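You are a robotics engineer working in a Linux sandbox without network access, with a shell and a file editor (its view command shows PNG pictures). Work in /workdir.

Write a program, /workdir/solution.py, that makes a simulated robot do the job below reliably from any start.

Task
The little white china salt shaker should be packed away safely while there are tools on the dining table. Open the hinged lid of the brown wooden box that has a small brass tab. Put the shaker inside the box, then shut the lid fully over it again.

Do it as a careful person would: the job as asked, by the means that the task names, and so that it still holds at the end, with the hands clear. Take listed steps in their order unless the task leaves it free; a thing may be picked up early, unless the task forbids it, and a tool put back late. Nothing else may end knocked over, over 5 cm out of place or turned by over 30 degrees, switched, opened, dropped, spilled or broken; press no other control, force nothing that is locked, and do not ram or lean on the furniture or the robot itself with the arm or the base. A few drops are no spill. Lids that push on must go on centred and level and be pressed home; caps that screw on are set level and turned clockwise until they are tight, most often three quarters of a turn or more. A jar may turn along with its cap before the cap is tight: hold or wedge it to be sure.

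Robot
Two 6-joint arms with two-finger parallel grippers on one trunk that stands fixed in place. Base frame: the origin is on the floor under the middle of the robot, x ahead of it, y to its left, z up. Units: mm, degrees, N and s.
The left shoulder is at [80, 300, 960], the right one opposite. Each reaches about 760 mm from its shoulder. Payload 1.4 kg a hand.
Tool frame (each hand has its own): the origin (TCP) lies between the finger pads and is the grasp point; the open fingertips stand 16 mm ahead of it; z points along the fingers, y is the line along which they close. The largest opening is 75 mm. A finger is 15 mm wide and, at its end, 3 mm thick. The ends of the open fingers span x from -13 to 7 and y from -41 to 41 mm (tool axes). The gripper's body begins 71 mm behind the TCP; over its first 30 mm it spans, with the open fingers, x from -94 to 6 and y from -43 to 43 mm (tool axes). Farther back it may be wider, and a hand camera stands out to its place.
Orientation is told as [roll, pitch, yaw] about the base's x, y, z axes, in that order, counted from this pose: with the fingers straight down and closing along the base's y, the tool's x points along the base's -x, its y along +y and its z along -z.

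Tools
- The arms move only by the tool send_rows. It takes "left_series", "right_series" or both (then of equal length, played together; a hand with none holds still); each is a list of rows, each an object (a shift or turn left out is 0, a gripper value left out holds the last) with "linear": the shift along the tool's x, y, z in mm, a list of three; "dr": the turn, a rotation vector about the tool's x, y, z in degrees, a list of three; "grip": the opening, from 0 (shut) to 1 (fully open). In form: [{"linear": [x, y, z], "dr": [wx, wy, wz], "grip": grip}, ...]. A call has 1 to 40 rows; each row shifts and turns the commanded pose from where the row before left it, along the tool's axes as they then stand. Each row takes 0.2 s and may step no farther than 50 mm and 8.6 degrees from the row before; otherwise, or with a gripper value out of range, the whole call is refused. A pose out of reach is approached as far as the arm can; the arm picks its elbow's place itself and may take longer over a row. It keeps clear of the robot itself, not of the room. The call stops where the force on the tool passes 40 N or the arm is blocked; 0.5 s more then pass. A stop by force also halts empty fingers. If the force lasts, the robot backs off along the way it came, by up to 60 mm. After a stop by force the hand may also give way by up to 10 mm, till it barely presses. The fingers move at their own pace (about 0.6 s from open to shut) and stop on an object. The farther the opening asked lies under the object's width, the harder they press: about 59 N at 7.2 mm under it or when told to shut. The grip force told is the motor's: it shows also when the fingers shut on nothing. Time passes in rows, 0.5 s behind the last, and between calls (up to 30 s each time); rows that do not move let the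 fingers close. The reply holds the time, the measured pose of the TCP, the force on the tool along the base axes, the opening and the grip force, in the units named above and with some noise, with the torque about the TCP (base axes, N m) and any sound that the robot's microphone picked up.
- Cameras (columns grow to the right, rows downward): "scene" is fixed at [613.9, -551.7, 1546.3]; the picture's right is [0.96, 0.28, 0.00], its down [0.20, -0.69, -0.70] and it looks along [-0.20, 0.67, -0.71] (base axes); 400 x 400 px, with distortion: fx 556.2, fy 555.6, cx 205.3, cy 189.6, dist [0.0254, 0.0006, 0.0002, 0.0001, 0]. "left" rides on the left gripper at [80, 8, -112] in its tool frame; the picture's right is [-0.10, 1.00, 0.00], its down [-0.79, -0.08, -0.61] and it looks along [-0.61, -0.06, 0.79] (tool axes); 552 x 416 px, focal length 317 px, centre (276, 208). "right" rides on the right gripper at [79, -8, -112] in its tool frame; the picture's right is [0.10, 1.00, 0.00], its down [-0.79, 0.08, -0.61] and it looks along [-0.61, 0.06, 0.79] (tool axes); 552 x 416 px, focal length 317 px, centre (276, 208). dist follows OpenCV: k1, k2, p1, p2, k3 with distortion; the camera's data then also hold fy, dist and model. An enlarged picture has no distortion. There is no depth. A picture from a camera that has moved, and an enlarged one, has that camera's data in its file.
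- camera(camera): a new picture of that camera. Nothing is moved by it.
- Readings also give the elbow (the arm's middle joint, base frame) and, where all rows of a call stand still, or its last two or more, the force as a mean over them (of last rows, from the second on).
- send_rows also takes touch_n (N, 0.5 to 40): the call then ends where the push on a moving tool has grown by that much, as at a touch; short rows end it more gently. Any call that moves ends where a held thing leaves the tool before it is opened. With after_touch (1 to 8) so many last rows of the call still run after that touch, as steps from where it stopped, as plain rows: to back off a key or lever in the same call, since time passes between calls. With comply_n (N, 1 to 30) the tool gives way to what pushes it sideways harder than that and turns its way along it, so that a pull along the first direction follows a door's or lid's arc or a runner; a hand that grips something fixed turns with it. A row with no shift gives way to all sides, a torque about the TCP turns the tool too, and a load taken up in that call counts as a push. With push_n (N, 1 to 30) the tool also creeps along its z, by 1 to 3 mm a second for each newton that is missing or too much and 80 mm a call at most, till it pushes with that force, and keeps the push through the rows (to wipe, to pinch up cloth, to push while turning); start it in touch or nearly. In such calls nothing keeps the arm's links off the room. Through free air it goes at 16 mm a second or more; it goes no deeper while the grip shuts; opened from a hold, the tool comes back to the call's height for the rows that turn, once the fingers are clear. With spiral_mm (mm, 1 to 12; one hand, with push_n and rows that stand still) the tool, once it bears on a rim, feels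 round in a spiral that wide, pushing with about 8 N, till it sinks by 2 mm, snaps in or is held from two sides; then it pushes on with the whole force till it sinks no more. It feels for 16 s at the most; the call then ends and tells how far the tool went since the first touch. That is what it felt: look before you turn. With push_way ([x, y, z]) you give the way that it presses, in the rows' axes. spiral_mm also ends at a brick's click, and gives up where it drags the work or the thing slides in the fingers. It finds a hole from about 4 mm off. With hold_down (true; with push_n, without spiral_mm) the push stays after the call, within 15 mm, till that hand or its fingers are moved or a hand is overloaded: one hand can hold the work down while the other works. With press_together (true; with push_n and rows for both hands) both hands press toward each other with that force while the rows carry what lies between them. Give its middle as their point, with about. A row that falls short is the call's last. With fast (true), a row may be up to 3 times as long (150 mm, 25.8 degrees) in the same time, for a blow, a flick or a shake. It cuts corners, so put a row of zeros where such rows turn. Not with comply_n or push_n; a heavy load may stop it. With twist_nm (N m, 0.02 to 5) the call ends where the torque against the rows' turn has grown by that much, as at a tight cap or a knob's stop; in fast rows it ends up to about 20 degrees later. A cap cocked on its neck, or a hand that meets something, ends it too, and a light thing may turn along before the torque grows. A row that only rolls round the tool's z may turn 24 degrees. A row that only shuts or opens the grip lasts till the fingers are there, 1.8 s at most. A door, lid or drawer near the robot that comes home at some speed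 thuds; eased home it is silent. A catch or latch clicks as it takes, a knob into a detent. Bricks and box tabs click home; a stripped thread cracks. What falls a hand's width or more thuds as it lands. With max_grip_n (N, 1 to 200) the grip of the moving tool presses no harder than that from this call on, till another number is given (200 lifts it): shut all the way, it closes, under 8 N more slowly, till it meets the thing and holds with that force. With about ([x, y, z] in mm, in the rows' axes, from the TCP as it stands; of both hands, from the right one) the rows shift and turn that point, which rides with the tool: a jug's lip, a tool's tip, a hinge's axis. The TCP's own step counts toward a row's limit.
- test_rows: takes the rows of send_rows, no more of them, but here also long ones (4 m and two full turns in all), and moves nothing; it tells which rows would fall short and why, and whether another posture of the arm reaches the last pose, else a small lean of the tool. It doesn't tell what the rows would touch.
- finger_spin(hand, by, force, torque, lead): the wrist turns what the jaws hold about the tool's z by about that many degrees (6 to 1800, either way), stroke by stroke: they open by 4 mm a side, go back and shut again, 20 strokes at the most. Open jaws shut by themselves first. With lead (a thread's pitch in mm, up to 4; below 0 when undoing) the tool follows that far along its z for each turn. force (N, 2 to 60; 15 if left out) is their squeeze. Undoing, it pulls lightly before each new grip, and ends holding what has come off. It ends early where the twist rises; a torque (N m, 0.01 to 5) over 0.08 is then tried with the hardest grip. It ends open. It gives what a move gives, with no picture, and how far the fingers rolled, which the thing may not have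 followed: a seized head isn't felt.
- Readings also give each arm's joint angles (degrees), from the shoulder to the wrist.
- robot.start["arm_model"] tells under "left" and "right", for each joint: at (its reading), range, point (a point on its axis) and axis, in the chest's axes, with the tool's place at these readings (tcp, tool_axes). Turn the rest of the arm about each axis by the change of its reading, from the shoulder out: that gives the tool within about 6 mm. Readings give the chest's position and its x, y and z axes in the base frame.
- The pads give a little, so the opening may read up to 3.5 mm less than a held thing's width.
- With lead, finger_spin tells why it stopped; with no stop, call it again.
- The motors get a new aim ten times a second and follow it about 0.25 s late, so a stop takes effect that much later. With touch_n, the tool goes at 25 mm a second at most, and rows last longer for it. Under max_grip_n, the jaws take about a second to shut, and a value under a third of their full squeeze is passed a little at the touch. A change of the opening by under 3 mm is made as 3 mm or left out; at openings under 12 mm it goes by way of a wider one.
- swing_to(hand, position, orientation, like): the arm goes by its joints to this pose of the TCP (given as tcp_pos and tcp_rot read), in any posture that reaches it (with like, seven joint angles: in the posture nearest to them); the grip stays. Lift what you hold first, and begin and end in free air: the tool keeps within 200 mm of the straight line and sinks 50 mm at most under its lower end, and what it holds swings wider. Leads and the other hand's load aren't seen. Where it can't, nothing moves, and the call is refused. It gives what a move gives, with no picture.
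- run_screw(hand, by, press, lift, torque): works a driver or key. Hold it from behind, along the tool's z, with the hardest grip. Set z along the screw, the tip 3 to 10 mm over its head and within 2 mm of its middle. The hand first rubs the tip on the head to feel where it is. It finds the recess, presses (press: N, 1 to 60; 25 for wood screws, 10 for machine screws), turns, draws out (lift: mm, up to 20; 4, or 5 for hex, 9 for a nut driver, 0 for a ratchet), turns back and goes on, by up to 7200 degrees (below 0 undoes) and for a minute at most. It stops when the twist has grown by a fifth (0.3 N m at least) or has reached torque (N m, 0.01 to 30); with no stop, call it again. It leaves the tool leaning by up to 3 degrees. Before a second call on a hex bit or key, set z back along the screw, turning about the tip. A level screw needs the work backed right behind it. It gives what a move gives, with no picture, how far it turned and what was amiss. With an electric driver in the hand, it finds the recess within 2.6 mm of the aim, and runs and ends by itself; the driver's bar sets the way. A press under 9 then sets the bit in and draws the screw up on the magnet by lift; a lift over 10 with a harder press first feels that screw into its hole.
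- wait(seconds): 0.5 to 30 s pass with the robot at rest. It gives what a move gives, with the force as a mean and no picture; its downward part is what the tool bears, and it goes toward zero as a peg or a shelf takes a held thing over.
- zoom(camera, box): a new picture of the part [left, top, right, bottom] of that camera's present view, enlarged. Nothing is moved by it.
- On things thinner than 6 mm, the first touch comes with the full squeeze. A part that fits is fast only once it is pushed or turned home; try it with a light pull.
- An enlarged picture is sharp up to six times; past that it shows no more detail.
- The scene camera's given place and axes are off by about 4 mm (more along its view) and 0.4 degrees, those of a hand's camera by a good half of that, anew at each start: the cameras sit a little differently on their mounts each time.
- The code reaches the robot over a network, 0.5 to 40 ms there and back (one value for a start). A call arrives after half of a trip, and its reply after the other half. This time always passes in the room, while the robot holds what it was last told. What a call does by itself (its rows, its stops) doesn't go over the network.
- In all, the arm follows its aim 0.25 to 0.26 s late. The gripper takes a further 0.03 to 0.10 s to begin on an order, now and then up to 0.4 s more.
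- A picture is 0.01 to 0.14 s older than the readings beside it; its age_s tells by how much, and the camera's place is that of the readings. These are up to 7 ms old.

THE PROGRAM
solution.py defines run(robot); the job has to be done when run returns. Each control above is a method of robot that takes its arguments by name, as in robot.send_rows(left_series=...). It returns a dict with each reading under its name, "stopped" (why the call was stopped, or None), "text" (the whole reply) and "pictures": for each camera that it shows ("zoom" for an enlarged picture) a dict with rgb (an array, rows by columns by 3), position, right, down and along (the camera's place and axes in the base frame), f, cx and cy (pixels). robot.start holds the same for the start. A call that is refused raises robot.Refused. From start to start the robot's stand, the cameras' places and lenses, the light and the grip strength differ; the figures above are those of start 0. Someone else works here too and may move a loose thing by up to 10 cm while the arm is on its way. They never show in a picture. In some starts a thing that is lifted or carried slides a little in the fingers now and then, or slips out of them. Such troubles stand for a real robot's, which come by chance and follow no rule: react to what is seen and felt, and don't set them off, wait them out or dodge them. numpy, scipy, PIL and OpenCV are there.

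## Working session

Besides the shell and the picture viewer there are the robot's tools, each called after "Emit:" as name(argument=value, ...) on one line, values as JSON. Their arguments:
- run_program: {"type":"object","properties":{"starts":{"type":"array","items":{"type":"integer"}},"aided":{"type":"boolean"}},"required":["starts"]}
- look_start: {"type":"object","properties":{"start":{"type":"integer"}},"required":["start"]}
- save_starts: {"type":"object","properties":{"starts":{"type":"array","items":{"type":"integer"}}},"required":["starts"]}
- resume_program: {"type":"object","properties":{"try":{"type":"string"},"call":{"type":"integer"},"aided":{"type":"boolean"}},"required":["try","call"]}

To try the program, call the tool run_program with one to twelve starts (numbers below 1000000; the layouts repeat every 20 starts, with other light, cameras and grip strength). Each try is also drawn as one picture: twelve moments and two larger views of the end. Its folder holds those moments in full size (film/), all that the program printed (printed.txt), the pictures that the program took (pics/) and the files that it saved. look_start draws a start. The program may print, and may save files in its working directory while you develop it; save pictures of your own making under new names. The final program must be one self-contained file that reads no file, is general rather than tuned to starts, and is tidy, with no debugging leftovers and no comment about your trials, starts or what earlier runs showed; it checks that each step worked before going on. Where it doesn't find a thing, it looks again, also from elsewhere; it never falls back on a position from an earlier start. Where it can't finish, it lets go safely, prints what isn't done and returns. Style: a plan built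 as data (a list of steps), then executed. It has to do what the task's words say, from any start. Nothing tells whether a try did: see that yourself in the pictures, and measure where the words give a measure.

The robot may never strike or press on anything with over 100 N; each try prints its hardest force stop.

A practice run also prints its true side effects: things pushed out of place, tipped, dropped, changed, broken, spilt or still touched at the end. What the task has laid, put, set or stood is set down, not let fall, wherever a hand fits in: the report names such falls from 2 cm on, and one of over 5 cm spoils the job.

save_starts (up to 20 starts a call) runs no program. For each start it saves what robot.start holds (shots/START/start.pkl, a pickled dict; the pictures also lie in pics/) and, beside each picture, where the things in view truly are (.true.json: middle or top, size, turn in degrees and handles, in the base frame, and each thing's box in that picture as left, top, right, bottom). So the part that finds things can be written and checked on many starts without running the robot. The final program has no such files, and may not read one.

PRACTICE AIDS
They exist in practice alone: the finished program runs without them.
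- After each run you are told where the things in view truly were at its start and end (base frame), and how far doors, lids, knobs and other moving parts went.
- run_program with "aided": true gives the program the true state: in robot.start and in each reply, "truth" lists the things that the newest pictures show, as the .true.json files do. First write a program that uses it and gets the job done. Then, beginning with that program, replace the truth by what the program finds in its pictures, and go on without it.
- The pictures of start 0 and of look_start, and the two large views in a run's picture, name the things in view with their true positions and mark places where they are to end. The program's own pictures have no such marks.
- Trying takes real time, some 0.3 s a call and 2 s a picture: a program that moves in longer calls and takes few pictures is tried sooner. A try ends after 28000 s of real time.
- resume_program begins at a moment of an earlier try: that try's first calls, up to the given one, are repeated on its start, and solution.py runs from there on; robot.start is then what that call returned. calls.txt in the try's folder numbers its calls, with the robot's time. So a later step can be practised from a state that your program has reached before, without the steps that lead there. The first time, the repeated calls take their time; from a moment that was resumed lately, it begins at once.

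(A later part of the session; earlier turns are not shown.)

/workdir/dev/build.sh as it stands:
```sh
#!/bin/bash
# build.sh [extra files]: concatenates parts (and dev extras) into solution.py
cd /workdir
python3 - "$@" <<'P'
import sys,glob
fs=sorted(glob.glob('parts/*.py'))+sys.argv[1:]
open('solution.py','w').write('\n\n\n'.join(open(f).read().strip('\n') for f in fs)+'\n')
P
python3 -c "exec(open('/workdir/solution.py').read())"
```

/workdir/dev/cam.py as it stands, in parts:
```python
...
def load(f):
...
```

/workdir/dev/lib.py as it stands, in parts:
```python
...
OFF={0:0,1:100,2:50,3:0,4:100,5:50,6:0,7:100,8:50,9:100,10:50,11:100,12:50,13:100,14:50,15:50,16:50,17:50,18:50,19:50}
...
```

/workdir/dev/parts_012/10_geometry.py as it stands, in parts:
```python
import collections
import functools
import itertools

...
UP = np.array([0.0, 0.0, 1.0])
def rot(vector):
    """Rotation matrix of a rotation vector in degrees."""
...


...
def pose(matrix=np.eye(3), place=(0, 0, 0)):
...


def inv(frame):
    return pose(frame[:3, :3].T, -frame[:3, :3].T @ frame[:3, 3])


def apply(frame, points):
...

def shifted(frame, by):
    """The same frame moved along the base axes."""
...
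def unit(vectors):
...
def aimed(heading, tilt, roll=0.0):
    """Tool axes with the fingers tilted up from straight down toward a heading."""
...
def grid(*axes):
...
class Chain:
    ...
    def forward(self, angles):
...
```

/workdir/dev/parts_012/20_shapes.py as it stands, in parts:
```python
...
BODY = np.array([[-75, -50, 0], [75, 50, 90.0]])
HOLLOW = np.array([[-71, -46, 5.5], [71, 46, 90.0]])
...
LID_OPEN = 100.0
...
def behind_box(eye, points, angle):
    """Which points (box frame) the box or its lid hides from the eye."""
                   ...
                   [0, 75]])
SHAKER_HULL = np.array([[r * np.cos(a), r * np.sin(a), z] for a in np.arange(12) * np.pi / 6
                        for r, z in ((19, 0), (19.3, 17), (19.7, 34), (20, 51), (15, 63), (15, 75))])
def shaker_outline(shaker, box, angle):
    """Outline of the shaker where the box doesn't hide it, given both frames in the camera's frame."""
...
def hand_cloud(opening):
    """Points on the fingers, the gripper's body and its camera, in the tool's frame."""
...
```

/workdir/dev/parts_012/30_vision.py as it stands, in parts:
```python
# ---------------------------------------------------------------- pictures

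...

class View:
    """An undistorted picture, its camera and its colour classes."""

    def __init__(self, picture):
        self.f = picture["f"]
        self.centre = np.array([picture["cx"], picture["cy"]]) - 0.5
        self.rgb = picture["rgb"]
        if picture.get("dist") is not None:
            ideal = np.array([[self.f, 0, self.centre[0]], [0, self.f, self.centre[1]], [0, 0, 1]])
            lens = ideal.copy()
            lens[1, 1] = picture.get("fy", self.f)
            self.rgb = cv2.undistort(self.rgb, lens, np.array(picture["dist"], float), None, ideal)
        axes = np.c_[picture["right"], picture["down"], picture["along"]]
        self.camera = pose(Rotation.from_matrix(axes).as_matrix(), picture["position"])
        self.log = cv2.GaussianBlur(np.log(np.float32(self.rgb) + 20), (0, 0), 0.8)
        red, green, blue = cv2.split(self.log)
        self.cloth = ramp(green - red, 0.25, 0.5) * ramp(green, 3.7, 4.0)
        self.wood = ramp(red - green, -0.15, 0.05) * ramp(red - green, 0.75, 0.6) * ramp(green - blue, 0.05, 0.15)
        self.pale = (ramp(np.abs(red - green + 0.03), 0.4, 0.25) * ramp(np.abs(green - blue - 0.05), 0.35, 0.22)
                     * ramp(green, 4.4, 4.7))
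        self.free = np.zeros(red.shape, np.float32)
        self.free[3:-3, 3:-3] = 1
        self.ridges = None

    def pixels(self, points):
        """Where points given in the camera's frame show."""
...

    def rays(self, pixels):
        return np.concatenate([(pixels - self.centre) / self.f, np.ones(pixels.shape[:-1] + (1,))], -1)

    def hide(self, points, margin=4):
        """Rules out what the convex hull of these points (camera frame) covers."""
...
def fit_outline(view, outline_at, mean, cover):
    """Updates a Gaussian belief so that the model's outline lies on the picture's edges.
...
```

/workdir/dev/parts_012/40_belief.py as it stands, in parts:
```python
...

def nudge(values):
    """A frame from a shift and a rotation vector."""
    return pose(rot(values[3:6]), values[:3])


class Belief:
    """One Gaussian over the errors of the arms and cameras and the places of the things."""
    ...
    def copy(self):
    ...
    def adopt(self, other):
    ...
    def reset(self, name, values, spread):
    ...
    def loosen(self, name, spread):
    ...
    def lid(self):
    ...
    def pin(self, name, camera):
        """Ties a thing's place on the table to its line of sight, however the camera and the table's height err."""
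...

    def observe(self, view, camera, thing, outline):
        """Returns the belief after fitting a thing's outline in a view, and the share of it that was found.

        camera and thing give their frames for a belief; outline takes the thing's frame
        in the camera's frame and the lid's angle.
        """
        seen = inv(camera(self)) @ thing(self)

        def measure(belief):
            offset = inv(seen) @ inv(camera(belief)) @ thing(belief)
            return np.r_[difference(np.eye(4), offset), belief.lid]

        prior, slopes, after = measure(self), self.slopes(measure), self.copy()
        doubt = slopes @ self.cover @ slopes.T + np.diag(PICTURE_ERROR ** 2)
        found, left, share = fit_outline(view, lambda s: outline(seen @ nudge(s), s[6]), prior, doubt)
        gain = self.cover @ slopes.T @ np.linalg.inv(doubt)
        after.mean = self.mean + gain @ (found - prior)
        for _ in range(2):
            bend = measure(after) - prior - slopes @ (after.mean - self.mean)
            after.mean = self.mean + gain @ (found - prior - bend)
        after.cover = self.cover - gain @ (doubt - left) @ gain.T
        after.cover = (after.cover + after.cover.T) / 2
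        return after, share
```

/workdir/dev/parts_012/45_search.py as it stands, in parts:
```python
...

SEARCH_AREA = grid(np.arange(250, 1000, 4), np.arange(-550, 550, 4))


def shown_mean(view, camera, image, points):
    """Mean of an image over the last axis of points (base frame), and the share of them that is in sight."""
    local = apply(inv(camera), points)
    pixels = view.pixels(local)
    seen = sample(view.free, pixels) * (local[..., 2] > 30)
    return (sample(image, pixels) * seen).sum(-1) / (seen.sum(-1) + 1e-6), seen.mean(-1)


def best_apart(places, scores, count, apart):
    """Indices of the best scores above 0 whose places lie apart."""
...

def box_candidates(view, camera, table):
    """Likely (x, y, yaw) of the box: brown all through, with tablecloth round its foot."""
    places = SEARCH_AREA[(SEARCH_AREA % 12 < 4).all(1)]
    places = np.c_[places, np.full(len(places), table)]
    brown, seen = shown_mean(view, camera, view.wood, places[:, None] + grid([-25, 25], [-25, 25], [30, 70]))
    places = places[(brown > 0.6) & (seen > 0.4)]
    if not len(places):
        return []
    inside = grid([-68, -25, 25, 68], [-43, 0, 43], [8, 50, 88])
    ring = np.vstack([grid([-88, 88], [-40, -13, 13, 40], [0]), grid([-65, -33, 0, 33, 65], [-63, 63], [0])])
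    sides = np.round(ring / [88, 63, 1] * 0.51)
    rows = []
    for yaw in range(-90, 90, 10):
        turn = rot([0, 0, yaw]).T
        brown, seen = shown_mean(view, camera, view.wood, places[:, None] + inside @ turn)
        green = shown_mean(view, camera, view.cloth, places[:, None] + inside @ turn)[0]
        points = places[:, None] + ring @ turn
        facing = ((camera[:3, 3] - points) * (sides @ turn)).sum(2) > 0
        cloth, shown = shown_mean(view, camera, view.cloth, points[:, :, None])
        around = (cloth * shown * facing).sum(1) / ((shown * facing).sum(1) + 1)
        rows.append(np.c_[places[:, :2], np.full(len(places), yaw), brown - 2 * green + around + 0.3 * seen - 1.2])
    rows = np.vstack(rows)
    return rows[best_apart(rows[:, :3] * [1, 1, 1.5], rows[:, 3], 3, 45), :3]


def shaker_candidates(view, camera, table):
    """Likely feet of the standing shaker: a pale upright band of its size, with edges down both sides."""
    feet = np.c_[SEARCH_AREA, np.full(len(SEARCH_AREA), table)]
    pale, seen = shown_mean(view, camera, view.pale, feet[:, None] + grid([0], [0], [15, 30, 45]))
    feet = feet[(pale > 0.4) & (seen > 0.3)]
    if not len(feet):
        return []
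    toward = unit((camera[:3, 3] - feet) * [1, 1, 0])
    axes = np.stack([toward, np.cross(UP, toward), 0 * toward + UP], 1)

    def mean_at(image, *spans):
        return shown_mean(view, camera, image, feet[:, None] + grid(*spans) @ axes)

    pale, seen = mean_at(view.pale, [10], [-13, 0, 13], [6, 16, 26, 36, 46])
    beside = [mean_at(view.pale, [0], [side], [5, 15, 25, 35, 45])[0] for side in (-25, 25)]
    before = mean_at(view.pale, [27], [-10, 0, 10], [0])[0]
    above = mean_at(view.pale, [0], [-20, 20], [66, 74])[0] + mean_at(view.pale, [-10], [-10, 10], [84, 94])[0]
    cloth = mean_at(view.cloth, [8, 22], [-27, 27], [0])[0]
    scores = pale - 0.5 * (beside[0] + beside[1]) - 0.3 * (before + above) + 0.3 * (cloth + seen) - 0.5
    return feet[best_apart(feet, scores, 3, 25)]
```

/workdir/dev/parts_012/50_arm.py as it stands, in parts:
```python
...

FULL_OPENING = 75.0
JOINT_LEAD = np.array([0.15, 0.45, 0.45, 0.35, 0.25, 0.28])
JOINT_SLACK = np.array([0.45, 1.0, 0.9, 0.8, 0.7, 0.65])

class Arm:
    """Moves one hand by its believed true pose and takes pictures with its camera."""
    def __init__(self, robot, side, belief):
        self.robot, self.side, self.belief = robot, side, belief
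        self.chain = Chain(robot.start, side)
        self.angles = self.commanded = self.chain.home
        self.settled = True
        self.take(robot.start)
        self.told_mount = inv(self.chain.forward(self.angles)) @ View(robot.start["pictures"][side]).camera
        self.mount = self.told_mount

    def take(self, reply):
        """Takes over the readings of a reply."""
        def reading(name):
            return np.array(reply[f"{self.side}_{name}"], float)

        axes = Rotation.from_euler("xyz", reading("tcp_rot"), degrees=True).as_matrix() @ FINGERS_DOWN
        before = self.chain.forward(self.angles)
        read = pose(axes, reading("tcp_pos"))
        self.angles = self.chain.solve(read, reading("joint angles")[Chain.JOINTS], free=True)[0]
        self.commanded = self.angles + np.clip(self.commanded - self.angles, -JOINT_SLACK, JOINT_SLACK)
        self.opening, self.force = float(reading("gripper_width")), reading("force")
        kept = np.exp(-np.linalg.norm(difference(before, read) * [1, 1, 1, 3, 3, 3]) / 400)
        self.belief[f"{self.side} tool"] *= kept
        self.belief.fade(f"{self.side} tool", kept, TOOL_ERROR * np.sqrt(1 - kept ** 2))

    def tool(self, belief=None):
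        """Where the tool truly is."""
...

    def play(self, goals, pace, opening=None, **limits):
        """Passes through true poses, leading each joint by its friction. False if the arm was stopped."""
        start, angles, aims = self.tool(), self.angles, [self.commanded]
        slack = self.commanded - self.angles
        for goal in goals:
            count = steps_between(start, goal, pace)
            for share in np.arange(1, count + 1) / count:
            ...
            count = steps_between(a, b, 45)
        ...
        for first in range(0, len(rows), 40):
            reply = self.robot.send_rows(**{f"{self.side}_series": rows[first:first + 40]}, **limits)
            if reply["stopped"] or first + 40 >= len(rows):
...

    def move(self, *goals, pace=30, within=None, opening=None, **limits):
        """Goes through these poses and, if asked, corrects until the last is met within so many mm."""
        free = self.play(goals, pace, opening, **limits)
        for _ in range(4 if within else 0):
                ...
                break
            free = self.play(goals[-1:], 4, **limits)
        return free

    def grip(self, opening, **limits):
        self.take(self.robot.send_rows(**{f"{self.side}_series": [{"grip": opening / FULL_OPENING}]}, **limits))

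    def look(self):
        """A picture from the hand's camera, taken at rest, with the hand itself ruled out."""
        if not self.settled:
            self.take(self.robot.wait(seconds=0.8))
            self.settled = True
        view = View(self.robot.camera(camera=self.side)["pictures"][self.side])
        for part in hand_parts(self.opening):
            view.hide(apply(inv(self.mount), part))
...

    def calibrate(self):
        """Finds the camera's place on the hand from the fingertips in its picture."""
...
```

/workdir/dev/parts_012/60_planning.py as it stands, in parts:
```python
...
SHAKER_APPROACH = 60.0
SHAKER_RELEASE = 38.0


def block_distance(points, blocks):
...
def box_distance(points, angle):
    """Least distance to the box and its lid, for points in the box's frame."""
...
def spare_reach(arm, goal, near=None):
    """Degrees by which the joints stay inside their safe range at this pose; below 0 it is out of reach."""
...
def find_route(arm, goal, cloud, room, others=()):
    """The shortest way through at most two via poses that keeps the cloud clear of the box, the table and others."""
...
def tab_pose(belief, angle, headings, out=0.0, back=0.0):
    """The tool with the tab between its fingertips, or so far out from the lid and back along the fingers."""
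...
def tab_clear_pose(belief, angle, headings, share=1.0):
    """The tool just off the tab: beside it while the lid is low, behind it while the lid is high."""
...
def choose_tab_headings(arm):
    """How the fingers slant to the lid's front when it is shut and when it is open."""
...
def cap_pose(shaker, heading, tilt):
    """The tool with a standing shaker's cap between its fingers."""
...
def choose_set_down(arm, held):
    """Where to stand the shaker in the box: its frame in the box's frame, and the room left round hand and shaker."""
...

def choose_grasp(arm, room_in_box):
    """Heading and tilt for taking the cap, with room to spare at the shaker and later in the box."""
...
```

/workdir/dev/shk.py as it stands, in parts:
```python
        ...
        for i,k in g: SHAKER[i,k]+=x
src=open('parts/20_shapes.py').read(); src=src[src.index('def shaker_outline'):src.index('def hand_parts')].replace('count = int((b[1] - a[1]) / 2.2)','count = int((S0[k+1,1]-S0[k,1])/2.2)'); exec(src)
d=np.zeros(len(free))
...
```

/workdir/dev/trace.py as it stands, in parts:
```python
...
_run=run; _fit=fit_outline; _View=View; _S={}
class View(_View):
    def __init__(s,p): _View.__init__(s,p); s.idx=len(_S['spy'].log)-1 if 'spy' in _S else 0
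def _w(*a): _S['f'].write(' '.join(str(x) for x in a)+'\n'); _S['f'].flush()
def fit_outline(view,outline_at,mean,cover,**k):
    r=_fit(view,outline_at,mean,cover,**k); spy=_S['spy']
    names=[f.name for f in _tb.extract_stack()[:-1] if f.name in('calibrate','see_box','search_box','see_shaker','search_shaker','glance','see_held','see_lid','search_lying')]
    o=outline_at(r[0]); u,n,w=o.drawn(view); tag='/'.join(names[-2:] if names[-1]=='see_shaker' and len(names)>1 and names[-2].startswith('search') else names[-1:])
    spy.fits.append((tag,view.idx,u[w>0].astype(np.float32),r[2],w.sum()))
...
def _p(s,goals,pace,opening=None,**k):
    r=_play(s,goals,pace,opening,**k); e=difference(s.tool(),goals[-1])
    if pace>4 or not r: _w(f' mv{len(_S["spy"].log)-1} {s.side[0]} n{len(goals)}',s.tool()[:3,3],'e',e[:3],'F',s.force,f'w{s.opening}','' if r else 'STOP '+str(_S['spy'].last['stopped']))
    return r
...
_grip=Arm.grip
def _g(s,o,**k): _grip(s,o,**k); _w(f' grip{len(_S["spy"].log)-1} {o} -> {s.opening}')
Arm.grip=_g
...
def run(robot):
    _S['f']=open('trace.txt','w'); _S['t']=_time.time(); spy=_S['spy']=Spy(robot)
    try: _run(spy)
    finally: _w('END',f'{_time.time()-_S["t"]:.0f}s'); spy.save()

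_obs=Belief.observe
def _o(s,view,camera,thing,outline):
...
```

```bash
cd /workdir && python3 - <<'P'
def sub(f,a,b,n=1):
    s=open(f).read(); assert a in s,(f,a); open(f,'w').write(s.replace(a,b) if n==0 else s.replace(a,b,n))
f='parts/30_vision.py'
sub(f,'''    """An undistorted picture, its camera and its colour classes."""

    def __init__(self, picture):
''','''    """An undistorted picture and its colour classes; camera gives the camera's true frame for a belief."""

    def __init__(self, picture, camera=None):
''')
sub(f,'''        axes = np.c_[picture["right"], picture["down"], picture["along"]]
        self.camera = pose(Rotation.from_matrix(axes).as_matrix(), picture["position"])
''','''        self.camera = camera or (lambda belief: told_camera(picture) @ nudge(belief["scene"]))
''')
sub(f,'''class View:''','''def told_camera(picture):
    axes = np.c_[picture["right"], picture["down"], picture["along"]]
    return pose(Rotation.from_matrix(axes).as_matrix(), picture["position"])


class View:''')
sub(f,'''    def rays(self, pixels):
        return np.concatenate([(pixels - self.centre) / self.f, np.ones(pixels.shape[:-1] + (1,))], -1)

''','')
f='parts/40_belief.py'
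sub(f,'''def nudge(values):
    """A frame from a shift and a rotation vector."""
    return pose(rot(values[3:6]), values[:3])


''','')
sub('parts/10_geometry.py','''def inv(frame):''','''def nudge(values):
    """A frame from a shift and a rotation vector."""
    return pose(rot(values[3:6]), values[:3])


def inv(frame):''')
sub(f,'''    def observe(self, view, camera, thing, outline):''','''    def observe(self, view, thing, outline):''')
sub(f,'''        camera and thing give their frames for a belief; outline takes the thing's frame
        in the camera's frame and the lid's angle.
        """
        seen = inv(camera(self)) @ thing(self)
''','''        thing gives its frame for a belief; outline takes that frame in the camera's frame and the lid's angle.
        """
        seen = inv(view.camera(self)) @ thing(self)
''')
sub(f,'inv(seen) @ inv(camera(belief)) @ thing(belief)','inv(seen) @ inv(view.camera(belief)) @ thing(belief)')
f='parts/50_arm.py'
sub(f,'''        self.told_mount = inv(self.chain.forward(self.angles)) @ View(robot.start["pictures"][side]).camera
        self.mount = self.told_mount
''','''        self.mount = self.told_mount = inv(self.tool()) @ told_camera(robot.start["pictures"][side])
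        self.parking = shifted(self.tool(), [-20, 40 if side == "right" else -40, 100])
''')
sub(f,'''        self.opening, self.force = float(reading("gripper_width")), reading("force")
''','''        self.opening, self.squeeze = float(reading("gripper_width")), float(reading("gripper_force"))
''')
sub(f,'''    def grip(self, opening, **limits):
        self.take(self.robot.send_rows(**{f"{self.side}_series": [{"grip": opening / FULL_OPENING}]}, **limits))
''','''    def grip(self, opening, force=FULL_SQUEEZE):
        rows = [{"grip": opening / FULL_OPENING}]
        self.take(self.robot.send_rows(**{f"{self.side}_series": rows}, max_grip_n=force))

    def rest(self, seconds):
        self.take(self.robot.wait(seconds=seconds))
        self.settled = True
''')
sub(f,'''            self.take(self.robot.wait(seconds=0.8))
            self.settled = True
        view = View(self.robot.camera(camera=self.side)["pictures"][self.side])
''','''            self.rest(0.8)
        view = View(self.robot.camera(camera=self.side)["pictures"][self.side], self.camera)
''')
sub(f,'FULL_OPENING = 75.0\n','FULL_OPENING = 75.0\nFULL_SQUEEZE = 200.0\n')
sub(f,'def play(self, goals, pace, opening=None, **limits):','def play(self, goals, pace, opening=None):')
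sub(f,'rows[first:first + 40]}, **limits)','rows[first:first + 40]})')
sub(f,'within=None, opening=None, **limits):','within=None, opening=None):')
sub(f,'self.play(goals, pace, opening, **limits)','self.play(goals, pace, opening)')
sub(f,'self.play(goals[-1:], 4, **limits)','self.play(goals[-1:], 4)')

f='parts/45_search.py'
s=open(f).read()
s=s[:s.index('def shaker_candidates')]+'''def resting_places(belief, near, lying):
    """Middles of the shaker's body, standing or lying on the table or in the box, near a place if one is given."""
    places = np.c_[SEARCH_AREA, np.full(len(SEARCH_AREA), belief.table)]
    if near is not None:
        places = places[np.linalg.norm((places - near)[:, :2], axis=1) < SHAKER_STRAY]
    local = np.abs(apply(inv(belief.box()), places)[:, :2])
    inside, outside = (local < HOLLOW[1, :2] - 16).all(1), (local > BODY[1, :2] + 14).any(1)
    places[:, 2] += inside * HOLLOW[0, 2] + (SHAKER_RADIUS if lying else SHAKER_MIDDLE)
    return places[inside | outside]


def shaker_candidates(view, belief, near, lying):
    """Likely frames of the shaker: a pale band of its size that is not pale all round."""
    camera, to_box = view.camera(belief), inv(belief.box())

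    def mean_of(image, points):
        hidden = behind_box(apply(to_box, camera[:3, 3]), apply(to_box, points).reshape(-1, 3), belief.lid)
        return shown_mean(view, camera, image, points, ~hidden.reshape(points.shape[:-1]))

    middles = resting_places(belief, near, lying)
    spread = grid([0], [0], [0, 15] if lying else [-12, 3, 18])
    middles = middles[shown_mean(view, camera, view.pale, middles[:, None] + spread)[0] > 0.3]
    if not len(middles):
        return []
    postures = [rot([0, 0, turn]) @ rot([0, 90, 0]) for turn in range(0, 360, 20)] if lying else [np.eye(3)]
    sight, scores = unit(camera[:3, 3] - middles), []
    for axis in np.array(postures)[:, :, 2]:
        across = unit(np.cross(axis, sight)) * np.where(sight @ axis < 0, -1, 1)[:, None]
        axes = np.stack([np.cross(across, axis), across, 0 * across + axis], 1)

        def pale_at(*spans):
            return mean_of(view.pale, middles[:, None] + (grid(*spans) - SHAKER_MIDDLE * UP) @ axes)

        body, seen = pale_at([0], [-13, 0, 13], [6, 16, 26, 36, 46])
        beside = sum(pale_at([0], [side], [5, 18, 32, 45])[0] for side in (-25, 25))
        below = pale_at([22], [-10, 0, 10], [-6])[0]
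        above = pale_at([0], [-20, 20], [66, 74])[0] + pale_at([-10], [-10, 10], [84, 94])[0]
        scores.append(body - 0.5 * beside - 0.3 * (below + above) + 0.3 * seen - 0.4)
    scores = np.array(scores)
    return [pose(postures[scores[:, k].argmax()], middles[k]) @ pose(place=-SHAKER_MIDDLE * UP)
            for k in best_apart(middles, scores.max(0), 3, 25)]
'''
s=s.replace('''def shown_mean(view, camera, image, points):''','''def shown_mean(view, camera, image, points, in_sight=True):''').replace("(local[..., 2] > 30)","(local[..., 2] > 30) * in_sight")
s=s.replace("np.arange(-550, 550, 4))\n","np.arange(-550, 550, 4))\nSHAKER_STRAY = 300.0\n")
s=s.replace('''def box_candidates(view, camera, table):''','''def box_candidates(view, belief):''').replace('''    places = SEARCH_AREA[(SEARCH_AREA % 12 < 4).all(1)]
    places = np.c_[places, np.full(len(places), table)]''','''    camera, places = view.camera(belief), SEARCH_AREA[(SEARCH_AREA % 12 < 4).all(1)]
    places = np.c_[places, np.full(len(places), belief.table)]''')
open(f,'w').write(s)
sub('parts/20_shapes.py','SHAKER_HULL =','SHAKER_RADIUS = 19.3\nSHAKER_MIDDLE = 27.0\nSHAKER_HULL =')

f='parts/60_planning.py'
s=open(f).read()
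s=s[:s.index('def choose_grasp')]+'''def choose_heading(arm, shaker, tilt):
    """The merit (0 if there is none) of the best heading for fingers of this tilt on a standing shaker, and that heading."""
    belief, cloud, best = arm.belief, hand_cloud(SHAKER_APPROACH), (0, None)
    for heading in range(-60, 61, 5):
        goal = cap_pose(shaker, heading, tilt)
        room = min(box_distance(apply(inv(belief.box()) @ goal @ pose(place=[0, 0, -back]), cloud), belief.lid)
                   for back in (0, 30, 60))
        if room > 4:
            spare = min(spare_reach(arm, goal), 4 + spare_reach(arm, shifted(goal, SHAKER_LIFT * UP)))
            merit = (spare > 0) * (20 + min(room, 20) + 0.5 * min(spare, 15))
            best = max(best, (merit, heading), key=lambda option: option[0])
    return best


def choose_grasp(arm, merit_later):
    """Heading and tilt for taking the cap, given the merit of each tilt for setting the shaker down afterwards."""
    best = (0, None)
    for tilt in range(35, 71, 5):
        merit, heading = choose_heading(arm, arm.belief.shaker(), tilt)
        later = merit and merit_later(tilt)
        if later:
            best = max(best, (merit + later + 0.4 * (90 - tilt), (heading, tilt)), key=lambda option: option[0])
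    return best[1]
'''
s=s.replace("SHAKER_RELEASE = 38.0\n","SHAKER_RELEASE = 38.0\nSHAKER_LIFT = 45.0\n")
open(f,'w').write(s)
P
cat > parts/70_job.py <<'P'
# ---------------------------------------------------------------- the job

TAB_OPENING = 30.0
TAB_CAGE = 12.0
LID_ANGLES = [0, 20, 40, 60, 80, 98]
GENTLE_SQUEEZE = 8.0
CARRY_PACE = 16.0
CAP = pose(place=[0, 0, 68])
STANDING_DOUBT = [6, 6, 0.3, 0.2, 0.2, 0.1]
LYING_DOUBT = [6, 6, 1, 1.5, 1.5, 12]

# Where a hand looks from: (heading, tilt, roll) and place, in the base frame for the room, else in the box's frame.
ROOM_LOOKOUTS = [((25, 20, 0), [400, -170, 1040]), ((0, 25, 0), [400, -230, 1060]), ((45, 25, 0), [420, -60, 1060])]
SHUT_LOOKOUTS = [((25, 75, 90), [-170, -30, 200]), ((22, 82, 90), [-105, -70, 160])]
OPEN_LOOKOUTS = [((22, 38, 0), [-120, -40, 165]), ((35, 45, 0), [-150, 50, 160]), ((5, 35, 0), [-140, -60, 190])]
INSIDE_LOOKOUTS = [((25, 35, 90), [-60, -10, 200]), ((25, 30, 90), [-20, -15, 215])]
LEFT_LOOKOUTS = [((-35, 35, 0), [-160, 220, 210]), ((-25, 35, 0), [-150, 170, 190])]


class Trouble(Exception):
    """A step didn't go as it should."""


def expect(condition, trouble):
    if not condition:
        raise Trouble(trouble)


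class Job:
    def __init__(self, robot):
        self.robot, self.belief = robot, Belief()
        self.arms = {side: Arm(robot, side, self.belief) for side in ("left", "right")}
        self.arm = None
        self.box_found = False
        self.shaker = "lost"  # or "standing", "lying", "held", "inside"
        self.held = None  # the held shaker's frame in the tool's frame
        self.stands = []  # the places on the table where the shaker was seen standing

    # ---- seeing

    def scene(self, point=None, size=240.0):
        """A picture from the scene camera, enlarged round a point if one is given."""
        view = View(self.robot.camera(camera="scene")["pictures"]["scene"])
        if point is None:
            return view
        local = apply(inv(view.camera(self.belief)), point)
        half = size / 2 * view.f / local[2]
        middle = np.clip(view.pixels(local), half, np.array(view.free.shape[::-1]) - half)
        box = [int(value) for value in (*(middle - half), *(middle + half))]
        return View(self.robot.zoom(camera="scene", box=box)["pictures"]["zoom"])

    def adopt_best(self, fits, enough):
        """Adopts the best of these (belief, share of the outline found) if that share is enough."""
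        fits = [fit for fit in fits if fit[1] > enough]
        if fits:
            self.belief.adopt(max(fits, key=lambda fit: fit[1])[0])
        return bool(fits)

    def see_box(self, view):
        """Refines the box and its lid where they are expected."""
        wider = self.belief.copy()
        wider.loosen("box", [5, 5, 3])
        wider.loosen("lid", [6])
        return (self.adopt_best([self.belief.fit_box(view)], 0.6) or self.adopt_best([wider.fit_box(view)], 0.68))

    def see_lid(self, view):
        """Looks for the lid at any angle on the box where it is expected."""
        guesses = [self.belief.copy() for _ in LID_ANGLES]
        for guess, angle in zip(guesses, LID_ANGLES):
            guess.reset("lid", angle, [7 if angle else 1])
        return self.adopt_best([guess.fit_box(view) for guess in guesses], 0.65)

    def search_box(self, view):
        """Looks for the box anywhere in the view, its lid shut or open."""
        for x, y, yaw in box_candidates(view, self.belief):
            fits = []
            for turn, angle in itertools.product((0, 180), LID_ANGLES[::5] if self.box_found else [0]):
                guess = self.belief.copy()
                guess.reset("box", [x, y, yaw + turn], [9, 9, 6])
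                guess.reset("lid", angle, [8 if angle else 0.3])
                guess.pin("box", view.camera)
                fits.append(guess.fit_box(view))
            if self.adopt_best(fits, 0.65):
                return True
        return False

    def see_shaker(self, view):
        """Refines the shaker where it is expected."""
        return self.adopt_best([self.belief.fit_shaker(view)], 0.6)

    def search_shaker(self, view, enlarge=False):
        """Looks for the shaker anywhere in the view, standing or lying, and notes where it is."""
        near, fits = self.belief.shaker()[:3, 3] if self.stands else None, []
        for lying in (False, True):
            for frame in shaker_candidates(view, self.belief, near, lying):
                guess = self.belief.copy()
                guess.put_shaker(frame, LYING_DOUBT if lying else STANDING_DOUBT)
                guess.pin("shaker", view.camera)
                fits.append(guess.fit_shaker(self.scene(apply(frame, 38 * UP)) if enlarge else view))
                if fits[-1][1] > 0.75:
                    break
            if any(share > 0.75 for _, share in fits):
                break
        if not self.adopt_best(fits, 0.65):
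            return False
        self.note_shaker()
        return True

    def note_shaker(self):
        shaker = self.belief.shaker()
        if (np.abs(apply(inv(self.belief.box()) @ shaker, 38 * UP)) < HOLLOW[1]).all():
            self.shaker = "inside"
        elif shaker[2, 2] > 0.9:
            self.shaker = "standing"
            self.stands.append(shaker[:2, 3])
        else:
            self.shaker = "lying"

    def see_held(self, view):
        """Refines how the shaker hangs in the fingers, and rules it out of the view."""
        to_camera, box = inv(self.arm.mount), inv(self.arm.camera()) @ self.belief.box()

        def held(fix):
            return self.held @ CAP @ nudge(fix) @ inv(CAP)

        fix, _, share = fit_outline(view, lambda fix: shaker_outline(to_camera @ held(fix), box, self.belief.lid),
                                    np.zeros(6), np.diag([2, 0.7, 3, 1, 5, 0.1]) ** 2)
        if share > 0.6:
            self.held = held(fix)
        view.hide(apply(to_camera @ self.held, SHAKER_HULL))

    def feel_held(self):
        """Makes sure that the shaker is still between the fingers."""
        arm = self.arm
        for _ in range(4):
            if arm.opening > 20 and arm.squeeze < GENTLE_SQUEEZE / 2:
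                arm.rest(1.0)
        if arm.opening < 23:
            below = apply(arm.tool(), [0, 0, 0]) * [1, 1, 0] + self.belief.table * UP
            self.belief.put_shaker(pose(place=below), STANDING_DOUBT)
            self.shaker = "lost"
            arm.move(shifted(arm.tool(), max(10, self.belief.table + 150 - arm.tool()[2, 3]) * UP), pace=15)
            arm.grip(SHAKER_APPROACH)
            raise Trouble("the shaker slipped out of the fingers")

    def glance(self):
        """Takes a picture from the hand and refines what it holds and the box by it."""
        view = self.arm.look()
        if self.shaker == "held":
            self.feel_held()
            self.see_held(view)
        return view, self.see_box(view)

    # ---- moving

    def go(self, *goals, **how):
        free = self.arm.move(*goals, **how)
        if self.shaker == "held":
            self.feel_held()
        expect(free, "the hand was stopped on its way")

    def travel(self, goal, opening=None, room=22, **how):
        """Goes to a pose round the box and the shaker."""
        cloud, others = hand_cloud(max(opening or 0, self.arm.opening)), []
        if self.shaker == "held":
            cloud = np.vstack([cloud, apply(self.held, SHAKER_HULL)])
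        elif self.stands:
            others = [(self.belief.shaker(), [SHAKER_HULL.min(0), SHAKER_HULL.max(0)])]
        route = find_route(self.arm, goal, cloud, room, others) or find_route(self.arm, goal, cloud, room / 3, others)
        expect(route, "no free way for the hand")
        self.go(*route, opening=opening, **how)

    def lookouts(self, places, opening=None):
        """Goes to each of these places round the box in turn, as far as they are in reach, and yields its view."""
        for turn, place in places:
            goal = self.belief.box() @ pose(aimed(*turn), place)
            if spare_reach(self.arm, goal) > -3:
                self.travel(goal, opening)
                yield self.glance()[0]

    def use(self, side):
        """Parks the other hand; raises this one and finds its camera's place, if that is still to do."""
        if self.arm is self.arms[side]:
            return
        if self.arm:
            self.withdraw()
        arm = self.arm = self.arms[side]
        if arm.mount is arm.told_mount:
            self.go(arm.parking, opening=TAB_OPENING)
            for opening in (45, 20):
                if not arm.calibrate():
                    arm.grip(opening)
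                else:
                    break

    def withdraw(self):
        self.travel(self.arm.parking)

    # ---- finding

    def find_box(self):
        def views():
            yield self.scene()
            for turn, place in ROOM_LOOKOUTS:
                self.go(pose(aimed(*turn), place), opening=FULL_OPENING)
                yield self.arm.look()
                yield self.scene()

        expect(any(self.search_box(view) for view in views()), "the box isn't in sight")
        self.box_found = True

    def find_shaker(self):
        places = OPEN_LOOKOUTS + INSIDE_LOOKOUTS * int(self.belief.lid > 45)
        found = self.search_shaker(self.scene(), enlarge=True) or any(
            self.search_shaker(view) or self.search_shaker(self.scene(), enlarge=True)
            for view in self.lookouts(places, FULL_OPENING))
        expect(found, "the shaker isn't in sight")

    def survey(self):
        """Looks at the whole box and finds it and its lid's angle afresh."""
        places = SHUT_LOOKOUTS[:1] * int(self.belief.lid < 45) + OPEN_LOOKOUTS
        expect(any(self.see_lid(view) or self.search_box(view) for view in self.lookouts(places)),
               "the box isn't where it was")

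    # ---- the lid

    def take_tab(self):
        """Closes the fingers loosely round the tab; returns how they slant to the lid."""
        arm, belief = self.arm, self.belief
        if belief.lid < 45:
            list(self.lookouts(SHUT_LOOKOUTS, TAB_OPENING))
        headings = choose_tab_headings(arm)
        self.travel(tab_clear_pose(belief, belief.lid, headings), TAB_OPENING, within=3)
        for share in (0.5, 0):
            self.glance()
            self.go(tab_clear_pose(belief, belief.lid, headings, share), pace=6, within=1.5)
        expect(self.glance()[1], "the lid isn't at the fingers")
        self.go(tab_pose(belief, belief.lid, headings), pace=4, within=1.5)
        arm.grip(TAB_CAGE)
        return headings

    def swing_lid(self, stops):
        """Leads the lid by its tab through these angles, following it with the camera, and lets go of it."""
        arm, belief = self.arm, self.belief
        headings = self.take_tab()
        angle, way = belief.lid, np.sign(stops[-1] - belief.lid)
        try:
            for stop in [stop for stop in stops if way * (stop - angle) > 3]:
                arc = [tab_pose(belief, step, headings) for step in np.linspace(angle, stop, 4)[1:]]
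                self.go(*arc, **({"pace": 1.2} if stop < 0 else {"pace": 12, "within": 4}))
                angle = np.clip(stop, 0, LID_OPEN)
                belief.reset("lid", angle, [2])
                belief.loosen("box", [0.7, 0.7, 0.5])
                self.glance()
        finally:
            arm.grip(TAB_OPENING)
            arm.move(tab_pose(belief, angle, headings), tab_clear_pose(belief, angle, headings), pace=8)
            belief.loosen("lid", [2])

    def open_lid(self):
        self.swing_lid([7, 20, 35, 50, 65, 80, 92, LID_OPEN + 1])

    def shut_lid(self):
        self.swing_lid([90, 77, 62, 47, 32, 18, 8, -3])

    def lid_is_open(self):
        self.survey()
        return self.belief.lid > 93

    def lid_is_shut(self):
        self.survey()
        return self.belief.lid < 1.5

    # ---- the shaker

    def grasp_for_box(self):
        arm = self.arms["right"]
        return choose_grasp(arm, lambda tilt: 2 * choose_set_down(arm, inv(cap_pose(np.eye(4), 0, tilt)))[1])

    def lift_shaker(self, grasp):
        """Closes in on the standing shaker by sight, takes it gently by its cap and lifts it straight up."""
        arm, belief = self.arm, self.belief
        expect(grasp, "the shaker is out of reach")
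        planned = belief["shaker"][:2]
        for back in (105, 65, 35, 12):
            goal = cap_pose(belief.shaker(), *grasp) @ pose(place=[0, 0, -back])
            if back > 100:
                self.travel(goal, SHAKER_APPROACH)
            else:
                self.go(goal, pace=10, within=3)
            view = self.glance()[0]
            belief.loosen("shaker", [1.5, 1.5, 0, 0, 0, 0])
            if not self.see_shaker(view) and not self.search_shaker(view):
                self.shaker = "lost"
            if self.shaker != "standing" or np.linalg.norm(belief["shaker"][:2] - planned) > 20:
                self.go(goal @ pose(place=[0, 0, min(0, back - 70)]), pace=15)
                raise Trouble("the shaker isn't where it was")
        self.go(cap_pose(belief.shaker(), *grasp), pace=4, within=1.2)
        if self.see_shaker(self.glance()[0]):
            self.go(cap_pose(belief.shaker(), *grasp), pace=4, within=1.2)
        arm.grip(0, GENTLE_SQUEEZE)
        self.stands.append(belief["shaker"][:2])
        self.held = inv(arm.tool()) @ pose(rot([0, 0, grasp[0]]), belief.shaker()[:3, 3])
        self.shaker = "held"
        self.glance()
        self.go(shifted(arm.tool(), SHAKER_LIFT * UP), pace=6)
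        self.glance()

    def set_down(self, spot, heights):
        """Carries the shaker over a spot (its frame for a belief), lowers it through these heights and lets go."""
        arm, belief = self.arm, self.belief

        def above(height):
            return shifted(spot(belief) @ inv(self.held), height * UP)

        self.travel(above(heights[0]), room=15, pace=CARRY_PACE, within=3)
        for height in heights[1:]:
            self.glance()
            self.go(above(height), pace=8, within=2)
        self.glance()
        self.go(above(-2), pace=3)
        self.glance()
        arm.grip(SHAKER_RELEASE)
        belief.put_shaker(spot(belief), STANDING_DOUBT)
        self.shaker = "lost"
        self.go(shifted(arm.tool(), 50 * UP), pace=8)

    def stand_on_table(self, place):
        pointing = inv(self.held)[:3, 2]
        tilt, askew = np.degrees(np.arccos(-pointing[2])), np.degrees(np.arctan2(pointing[1], pointing[0]))
        heading = choose_heading(self.arm, pose(place=[*place, self.belief.table]), tilt)[1]
        expect(heading is not None, "no room to stand the shaker on the table")
        self.set_down(lambda belief: pose(rot([0, 0, heading - askew]), [*place, belief.table]), (SHAKER_LIFT, 10))

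    def bring_shaker(self):
        """Stands the shaker back where it was first seen."""
        list(self.lookouts(LEFT_LOOKOUTS, SHAKER_APPROACH))
        place = pose(place=[*self.stands[0], self.belief.table])
        self.lift_shaker(choose_grasp(self.arm, lambda tilt: choose_heading(self.arm, place, tilt)[0]))
        self.stand_on_table(self.stands[0])

    def shaker_is_standing(self):
        if self.see_shaker(self.glance()[0]):
            self.note_shaker()
        return self.shaker == "standing"

    def pick_shaker(self):
        self.lift_shaker(self.grasp_for_box())

    def shaker_is_held(self):
        return self.shaker == "held" and self.arm.squeeze > GENTLE_SQUEEZE / 2

    def put_shaker(self):
        spot, _ = choose_set_down(self.arm, self.held)
        if spot is None:
            self.stand_on_table(self.stands[-1])
            raise Trouble("the shaker hung askew in the fingers")
        self.set_down(lambda belief: belief.box() @ spot, (102, 60, 25, 8))

    def shaker_is_inside(self):
        if any(self.see_shaker(view) or self.search_shaker(view) for view in self.lookouts(INSIDE_LOOKOUTS)):
            self.note_shaker()
        return self.shaker == "inside"

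    def let_go(self):
        """Stands down what is held and parks the hand."""
        if self.shaker == "held":
            self.stand_on_table(self.stands[-1])
        self.withdraw()
P
cat > parts/80_plan.py <<'P'
# ---------------------------------------------------------------- the plan

Step = collections.namedtuple("Step", "name hand needed action check")

PLAN = [
    Step("find the box", "right", lambda job: not job.box_found,
         Job.find_box, None),
    Step("find the shaker", "right", lambda job: job.shaker == "lost",
         Job.find_shaker, None),
    Step("open the lid", "right", lambda job: job.shaker in ("standing", "lying") and job.belief.lid < 93,
         Job.open_lid, Job.lid_is_open),
    Step("bring the shaker within reach", "left", lambda job: job.shaker == "standing" and not job.grasp_for_box(),
         Job.bring_shaker, Job.shaker_is_standing),
    Step("pick up the shaker", "right", lambda job: job.shaker in ("standing", "lying"),
         Job.pick_shaker, Job.shaker_is_held),
    Step("stand the shaker in the box", "right", lambda job: job.shaker == "held",
         Job.put_shaker, Job.shaker_is_inside),
    Step("shut the lid", "right", lambda job: job.belief.lid >= 1.5,
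         Job.shut_lid, Job.lid_is_shut),
    Step("withdraw the hand", "right", lambda job: True,
         Job.withdraw, None),
]
TRIES = 5


def run(robot):
    """Goes through the plan, doing the steps that are still needed, and begins it anew after a trouble."""
    job, failures = Job(robot), collections.Counter()
    while True:
        try:
            for at, step in enumerate(PLAN):
                if step.needed(job):
                    job.use(step.hand)
                    step.action(job)
                    expect(step.check is None or step.check(job), "its check failed")
            print("Done: the shaker is in the box and the lid is shut.")
            return
        except (Trouble, robot.Refused) as trouble:
            print(f"{step.name}: {trouble}")
            failures[at] += 1
            if failures[at] == TRIES:
                break
    with contextlib.suppress(Trouble, robot.Refused):
        job.let_go()
    print("Not done:", ", ".join(step.name for step in PLAN[at:]))
P
python3 - <<'P'
def sub(f,a,b,n=1):
    s=open(f).read(); assert a in s,(f,a); open(f,'w').write(s.replace(a,b,n))
sub('/workdir/parts/10_geometry.py','import collections\n','import collections\nimport contextlib\n')
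f='/workdir/parts/40_belief.py'
s=open(f).read().rstrip('\n')+'''

    def fit_box(self, view):
        return self.observe(view, Belief.box, box_outline)

    def fit_shaker(self, view):
        box = inv(self.shaker()) @ self.box()
        return self.observe(view, Belief.shaker, lambda shaker, angle: shaker_outline(shaker, shaker @ box, angle))
'''
open(f,'w').write(s)
f='/workdir/dev/trace.py'
sub(f,"def __init__(s,p): _View.__init__(s,p)","def __init__(s,p,c=None): _View.__init__(s,p,c)")
sub(f,"'F',s.force,f'w{s.opening}'","f'w{s.opening} f{s.squeeze}'")
sub(f,"def _g(s,o,**k): _grip(s,o,**k); _w(f' grip{len(_S[\"spy\"].log)-1} {o} -> {s.opening}')","def _g(s,o,*k): _grip(s,o,*k); _w(f' grip{len(_S[\"spy\"].log)-1} {o} -> {s.opening} f{s.squeeze}')")
s=open(f).read()
s=s[:s.index('_obs=Belief.observe')]
s=s.replace("'see_held','see_lid','search_lying')]","'see_held','see_lid')]").replace("tag='/'.join(names[-2:] if names[-1]=='see_shaker' and len(names)>1 and names[-2].startswith('search') else names[-1:])","tag=names[-1]")
s=s.replace("    try: _run(spy)","    try: _run(spy)")
s+='''
_use=Job.use
def _u(job,side): _S['job']=job; return _use(job,side)
Job.use=_u
'''
open(f,'w').write(s)
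P
dev/build.sh dev/spy.py dev/trace.py && cat dev/find_test.py
```

```text
exec(open('/workdir/dev/lib.py').read())
import time
ims=[]
for i in range(20):
    s=pickle.load(open(f'shots/{i}/start.pkl','rb')); v=View(s['pictures']['scene']); bx=580+OFF[i]
    t=time.time(); c=box_candidates(v,v.camera,750); t1=time.time(); d=shaker_candidates(v,v.camera,760)
    print(i,[(x-[bx,-60,0]).astype(int).tolist() for x in c],'|',[(x[:2]-[bx-49,95]).astype(int).tolist() for x in d],round(t1-t,2),round(time.time()-t1,2))
```

```bash
cd /workdir && cat > dev/find_test.py <<'P'
exec(open('/workdir/dev/lib.py').read())
import time
for i in range(20):
    s=pickle.load(open(f'shots/{i}/start.pkl','rb')); v=View(s['pictures']['scene']); bx=580+OFF[i]
    b=Belief(); c=box_candidates(v,b); b['table']=760; b['box']=[bx,-60,0]
    t=time.time(); d=shaker_candidates(v,b,None,False); t1=time.time(); e=shaker_candidates(v,b,np.array([bx-49,95,760]),True) if i<3 else []
    print(i,[(x-[bx,-60,0]).astype(int).tolist() for x in c][:1],'|',[(x[:2,3]-[bx-49,95]).astype(int).tolist() for x in d],round(t1-t,2),round(time.time()-t1,2))
P
python3 dev/find_test.py
```

```text
0 [[10, 14, 0]] | [[7, -5], [3, 23], [231, 71]] 0.09 0.81
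1 [[6, 14, 0]] | [[3, 7], [247, 51], [-89, -417]] 0.19 0.77
2 [[-4, 2, 0]] | [[-3, -1], [5, -25], [-139, -417]] 0.06 0.36
3 [[-134, 302, 60]] | [[-1, -5], [251, 55], [15, 15]] 0.31 0.0
4 [[-18, 14, 0]] | [[-5, -1], [-61, -277], [-21, 19]] 0.05 0.0
5 [[-4, 14, 0]] | [[-3, -5], [237, 123], [117, -289]] 0.09 0.0
6 [[-2, 14, 0]] | [[11, -1], [-5, 19], [-33, -65]] 0.21 0.0
7 [[6, 2, 0]] | [[-5, -9], [247, 35], [51, -341]] 0.12 0.0
8 [[-4, 2, 0]] | [[-3, 7], [209, 47], [217, 75]] 0.12 0.0
9 [[6, -10, 0]] | [[3, -9], [59, -237], [83, -253]] 0.16 0.0
10 [[-4, 14, 0]] | [[1, -9], [-287, -393], [-3, 19]] 0.14 0.0
11 [[-66, 410, 50]] | [[-5, -9], [11, 11], [75, -221]] 0.22 0.0
12 [[-16, 2, 0]] | [[5, -1], [9, -381], [-15, 15]] 0.04 0.0
13 [[-6, 14, 0]] | [[-5, 15], [-1, -13], [147, -285]] 0.16 0.0
14 [[8, -10, 0]] | [[1, -5], [181, 195], [389, 15]] 0.26 0.0
15 [[-16, 2, 0]] | [[1, -9], [-3, -357], [97, -349]] 0.06 0.0
16 [[8, -10, 0]] | [[5, -1], [373, -357], [305, -249]] 0.14 0.0
17 [[-220, 278, 50]] | [[-7, 3], [241, 55], [9, 23]] 0.32 0.0
18 [[-16, 14, 0]] | [[-3, 3], [-19, 23], [-147, -417]] 0.06 0.0
19 [[8, 14, 0]] | [[5, -1], [5, -29], [13, 23]] 0.15 0.0
```

```bash
cd /workdir && python3 - <<'P'
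def sub(f,a,b,n=1):
    s=open(f).read(); assert a in s,(f,a); open(f,'w').write(s.replace(a,b,n))
f='parts/70_job.py'
sub(f,'''        if self.see_shaker(self.glance()[0]):
            self.note_shaker()
        return self.shaker == "standing"
''','''        return self.check_shaker(LEFT_LOOKOUTS[::-1]) == "standing"
''')
sub(f,'''        if any(self.see_shaker(view) or self.search_shaker(view) for view in self.lookouts(INSIDE_LOOKOUTS)):
            self.note_shaker()
        return self.shaker == "inside"
''','''        return self.check_shaker(INSIDE_LOOKOUTS) == "inside"
''')
sub(f,'''    def survey(self):''','''    def check_shaker(self, places):
        """Looks from these places for the shaker that was just let go, and tells how it is."""
        if any(self.see_shaker(view) or self.search_shaker(view) for view in self.lookouts(places)):
            self.note_shaker()
        return self.shaker

    def survey(self):''')
P
dev/build.sh dev/spy.py dev/trace.py
```

```text
(no output)
```

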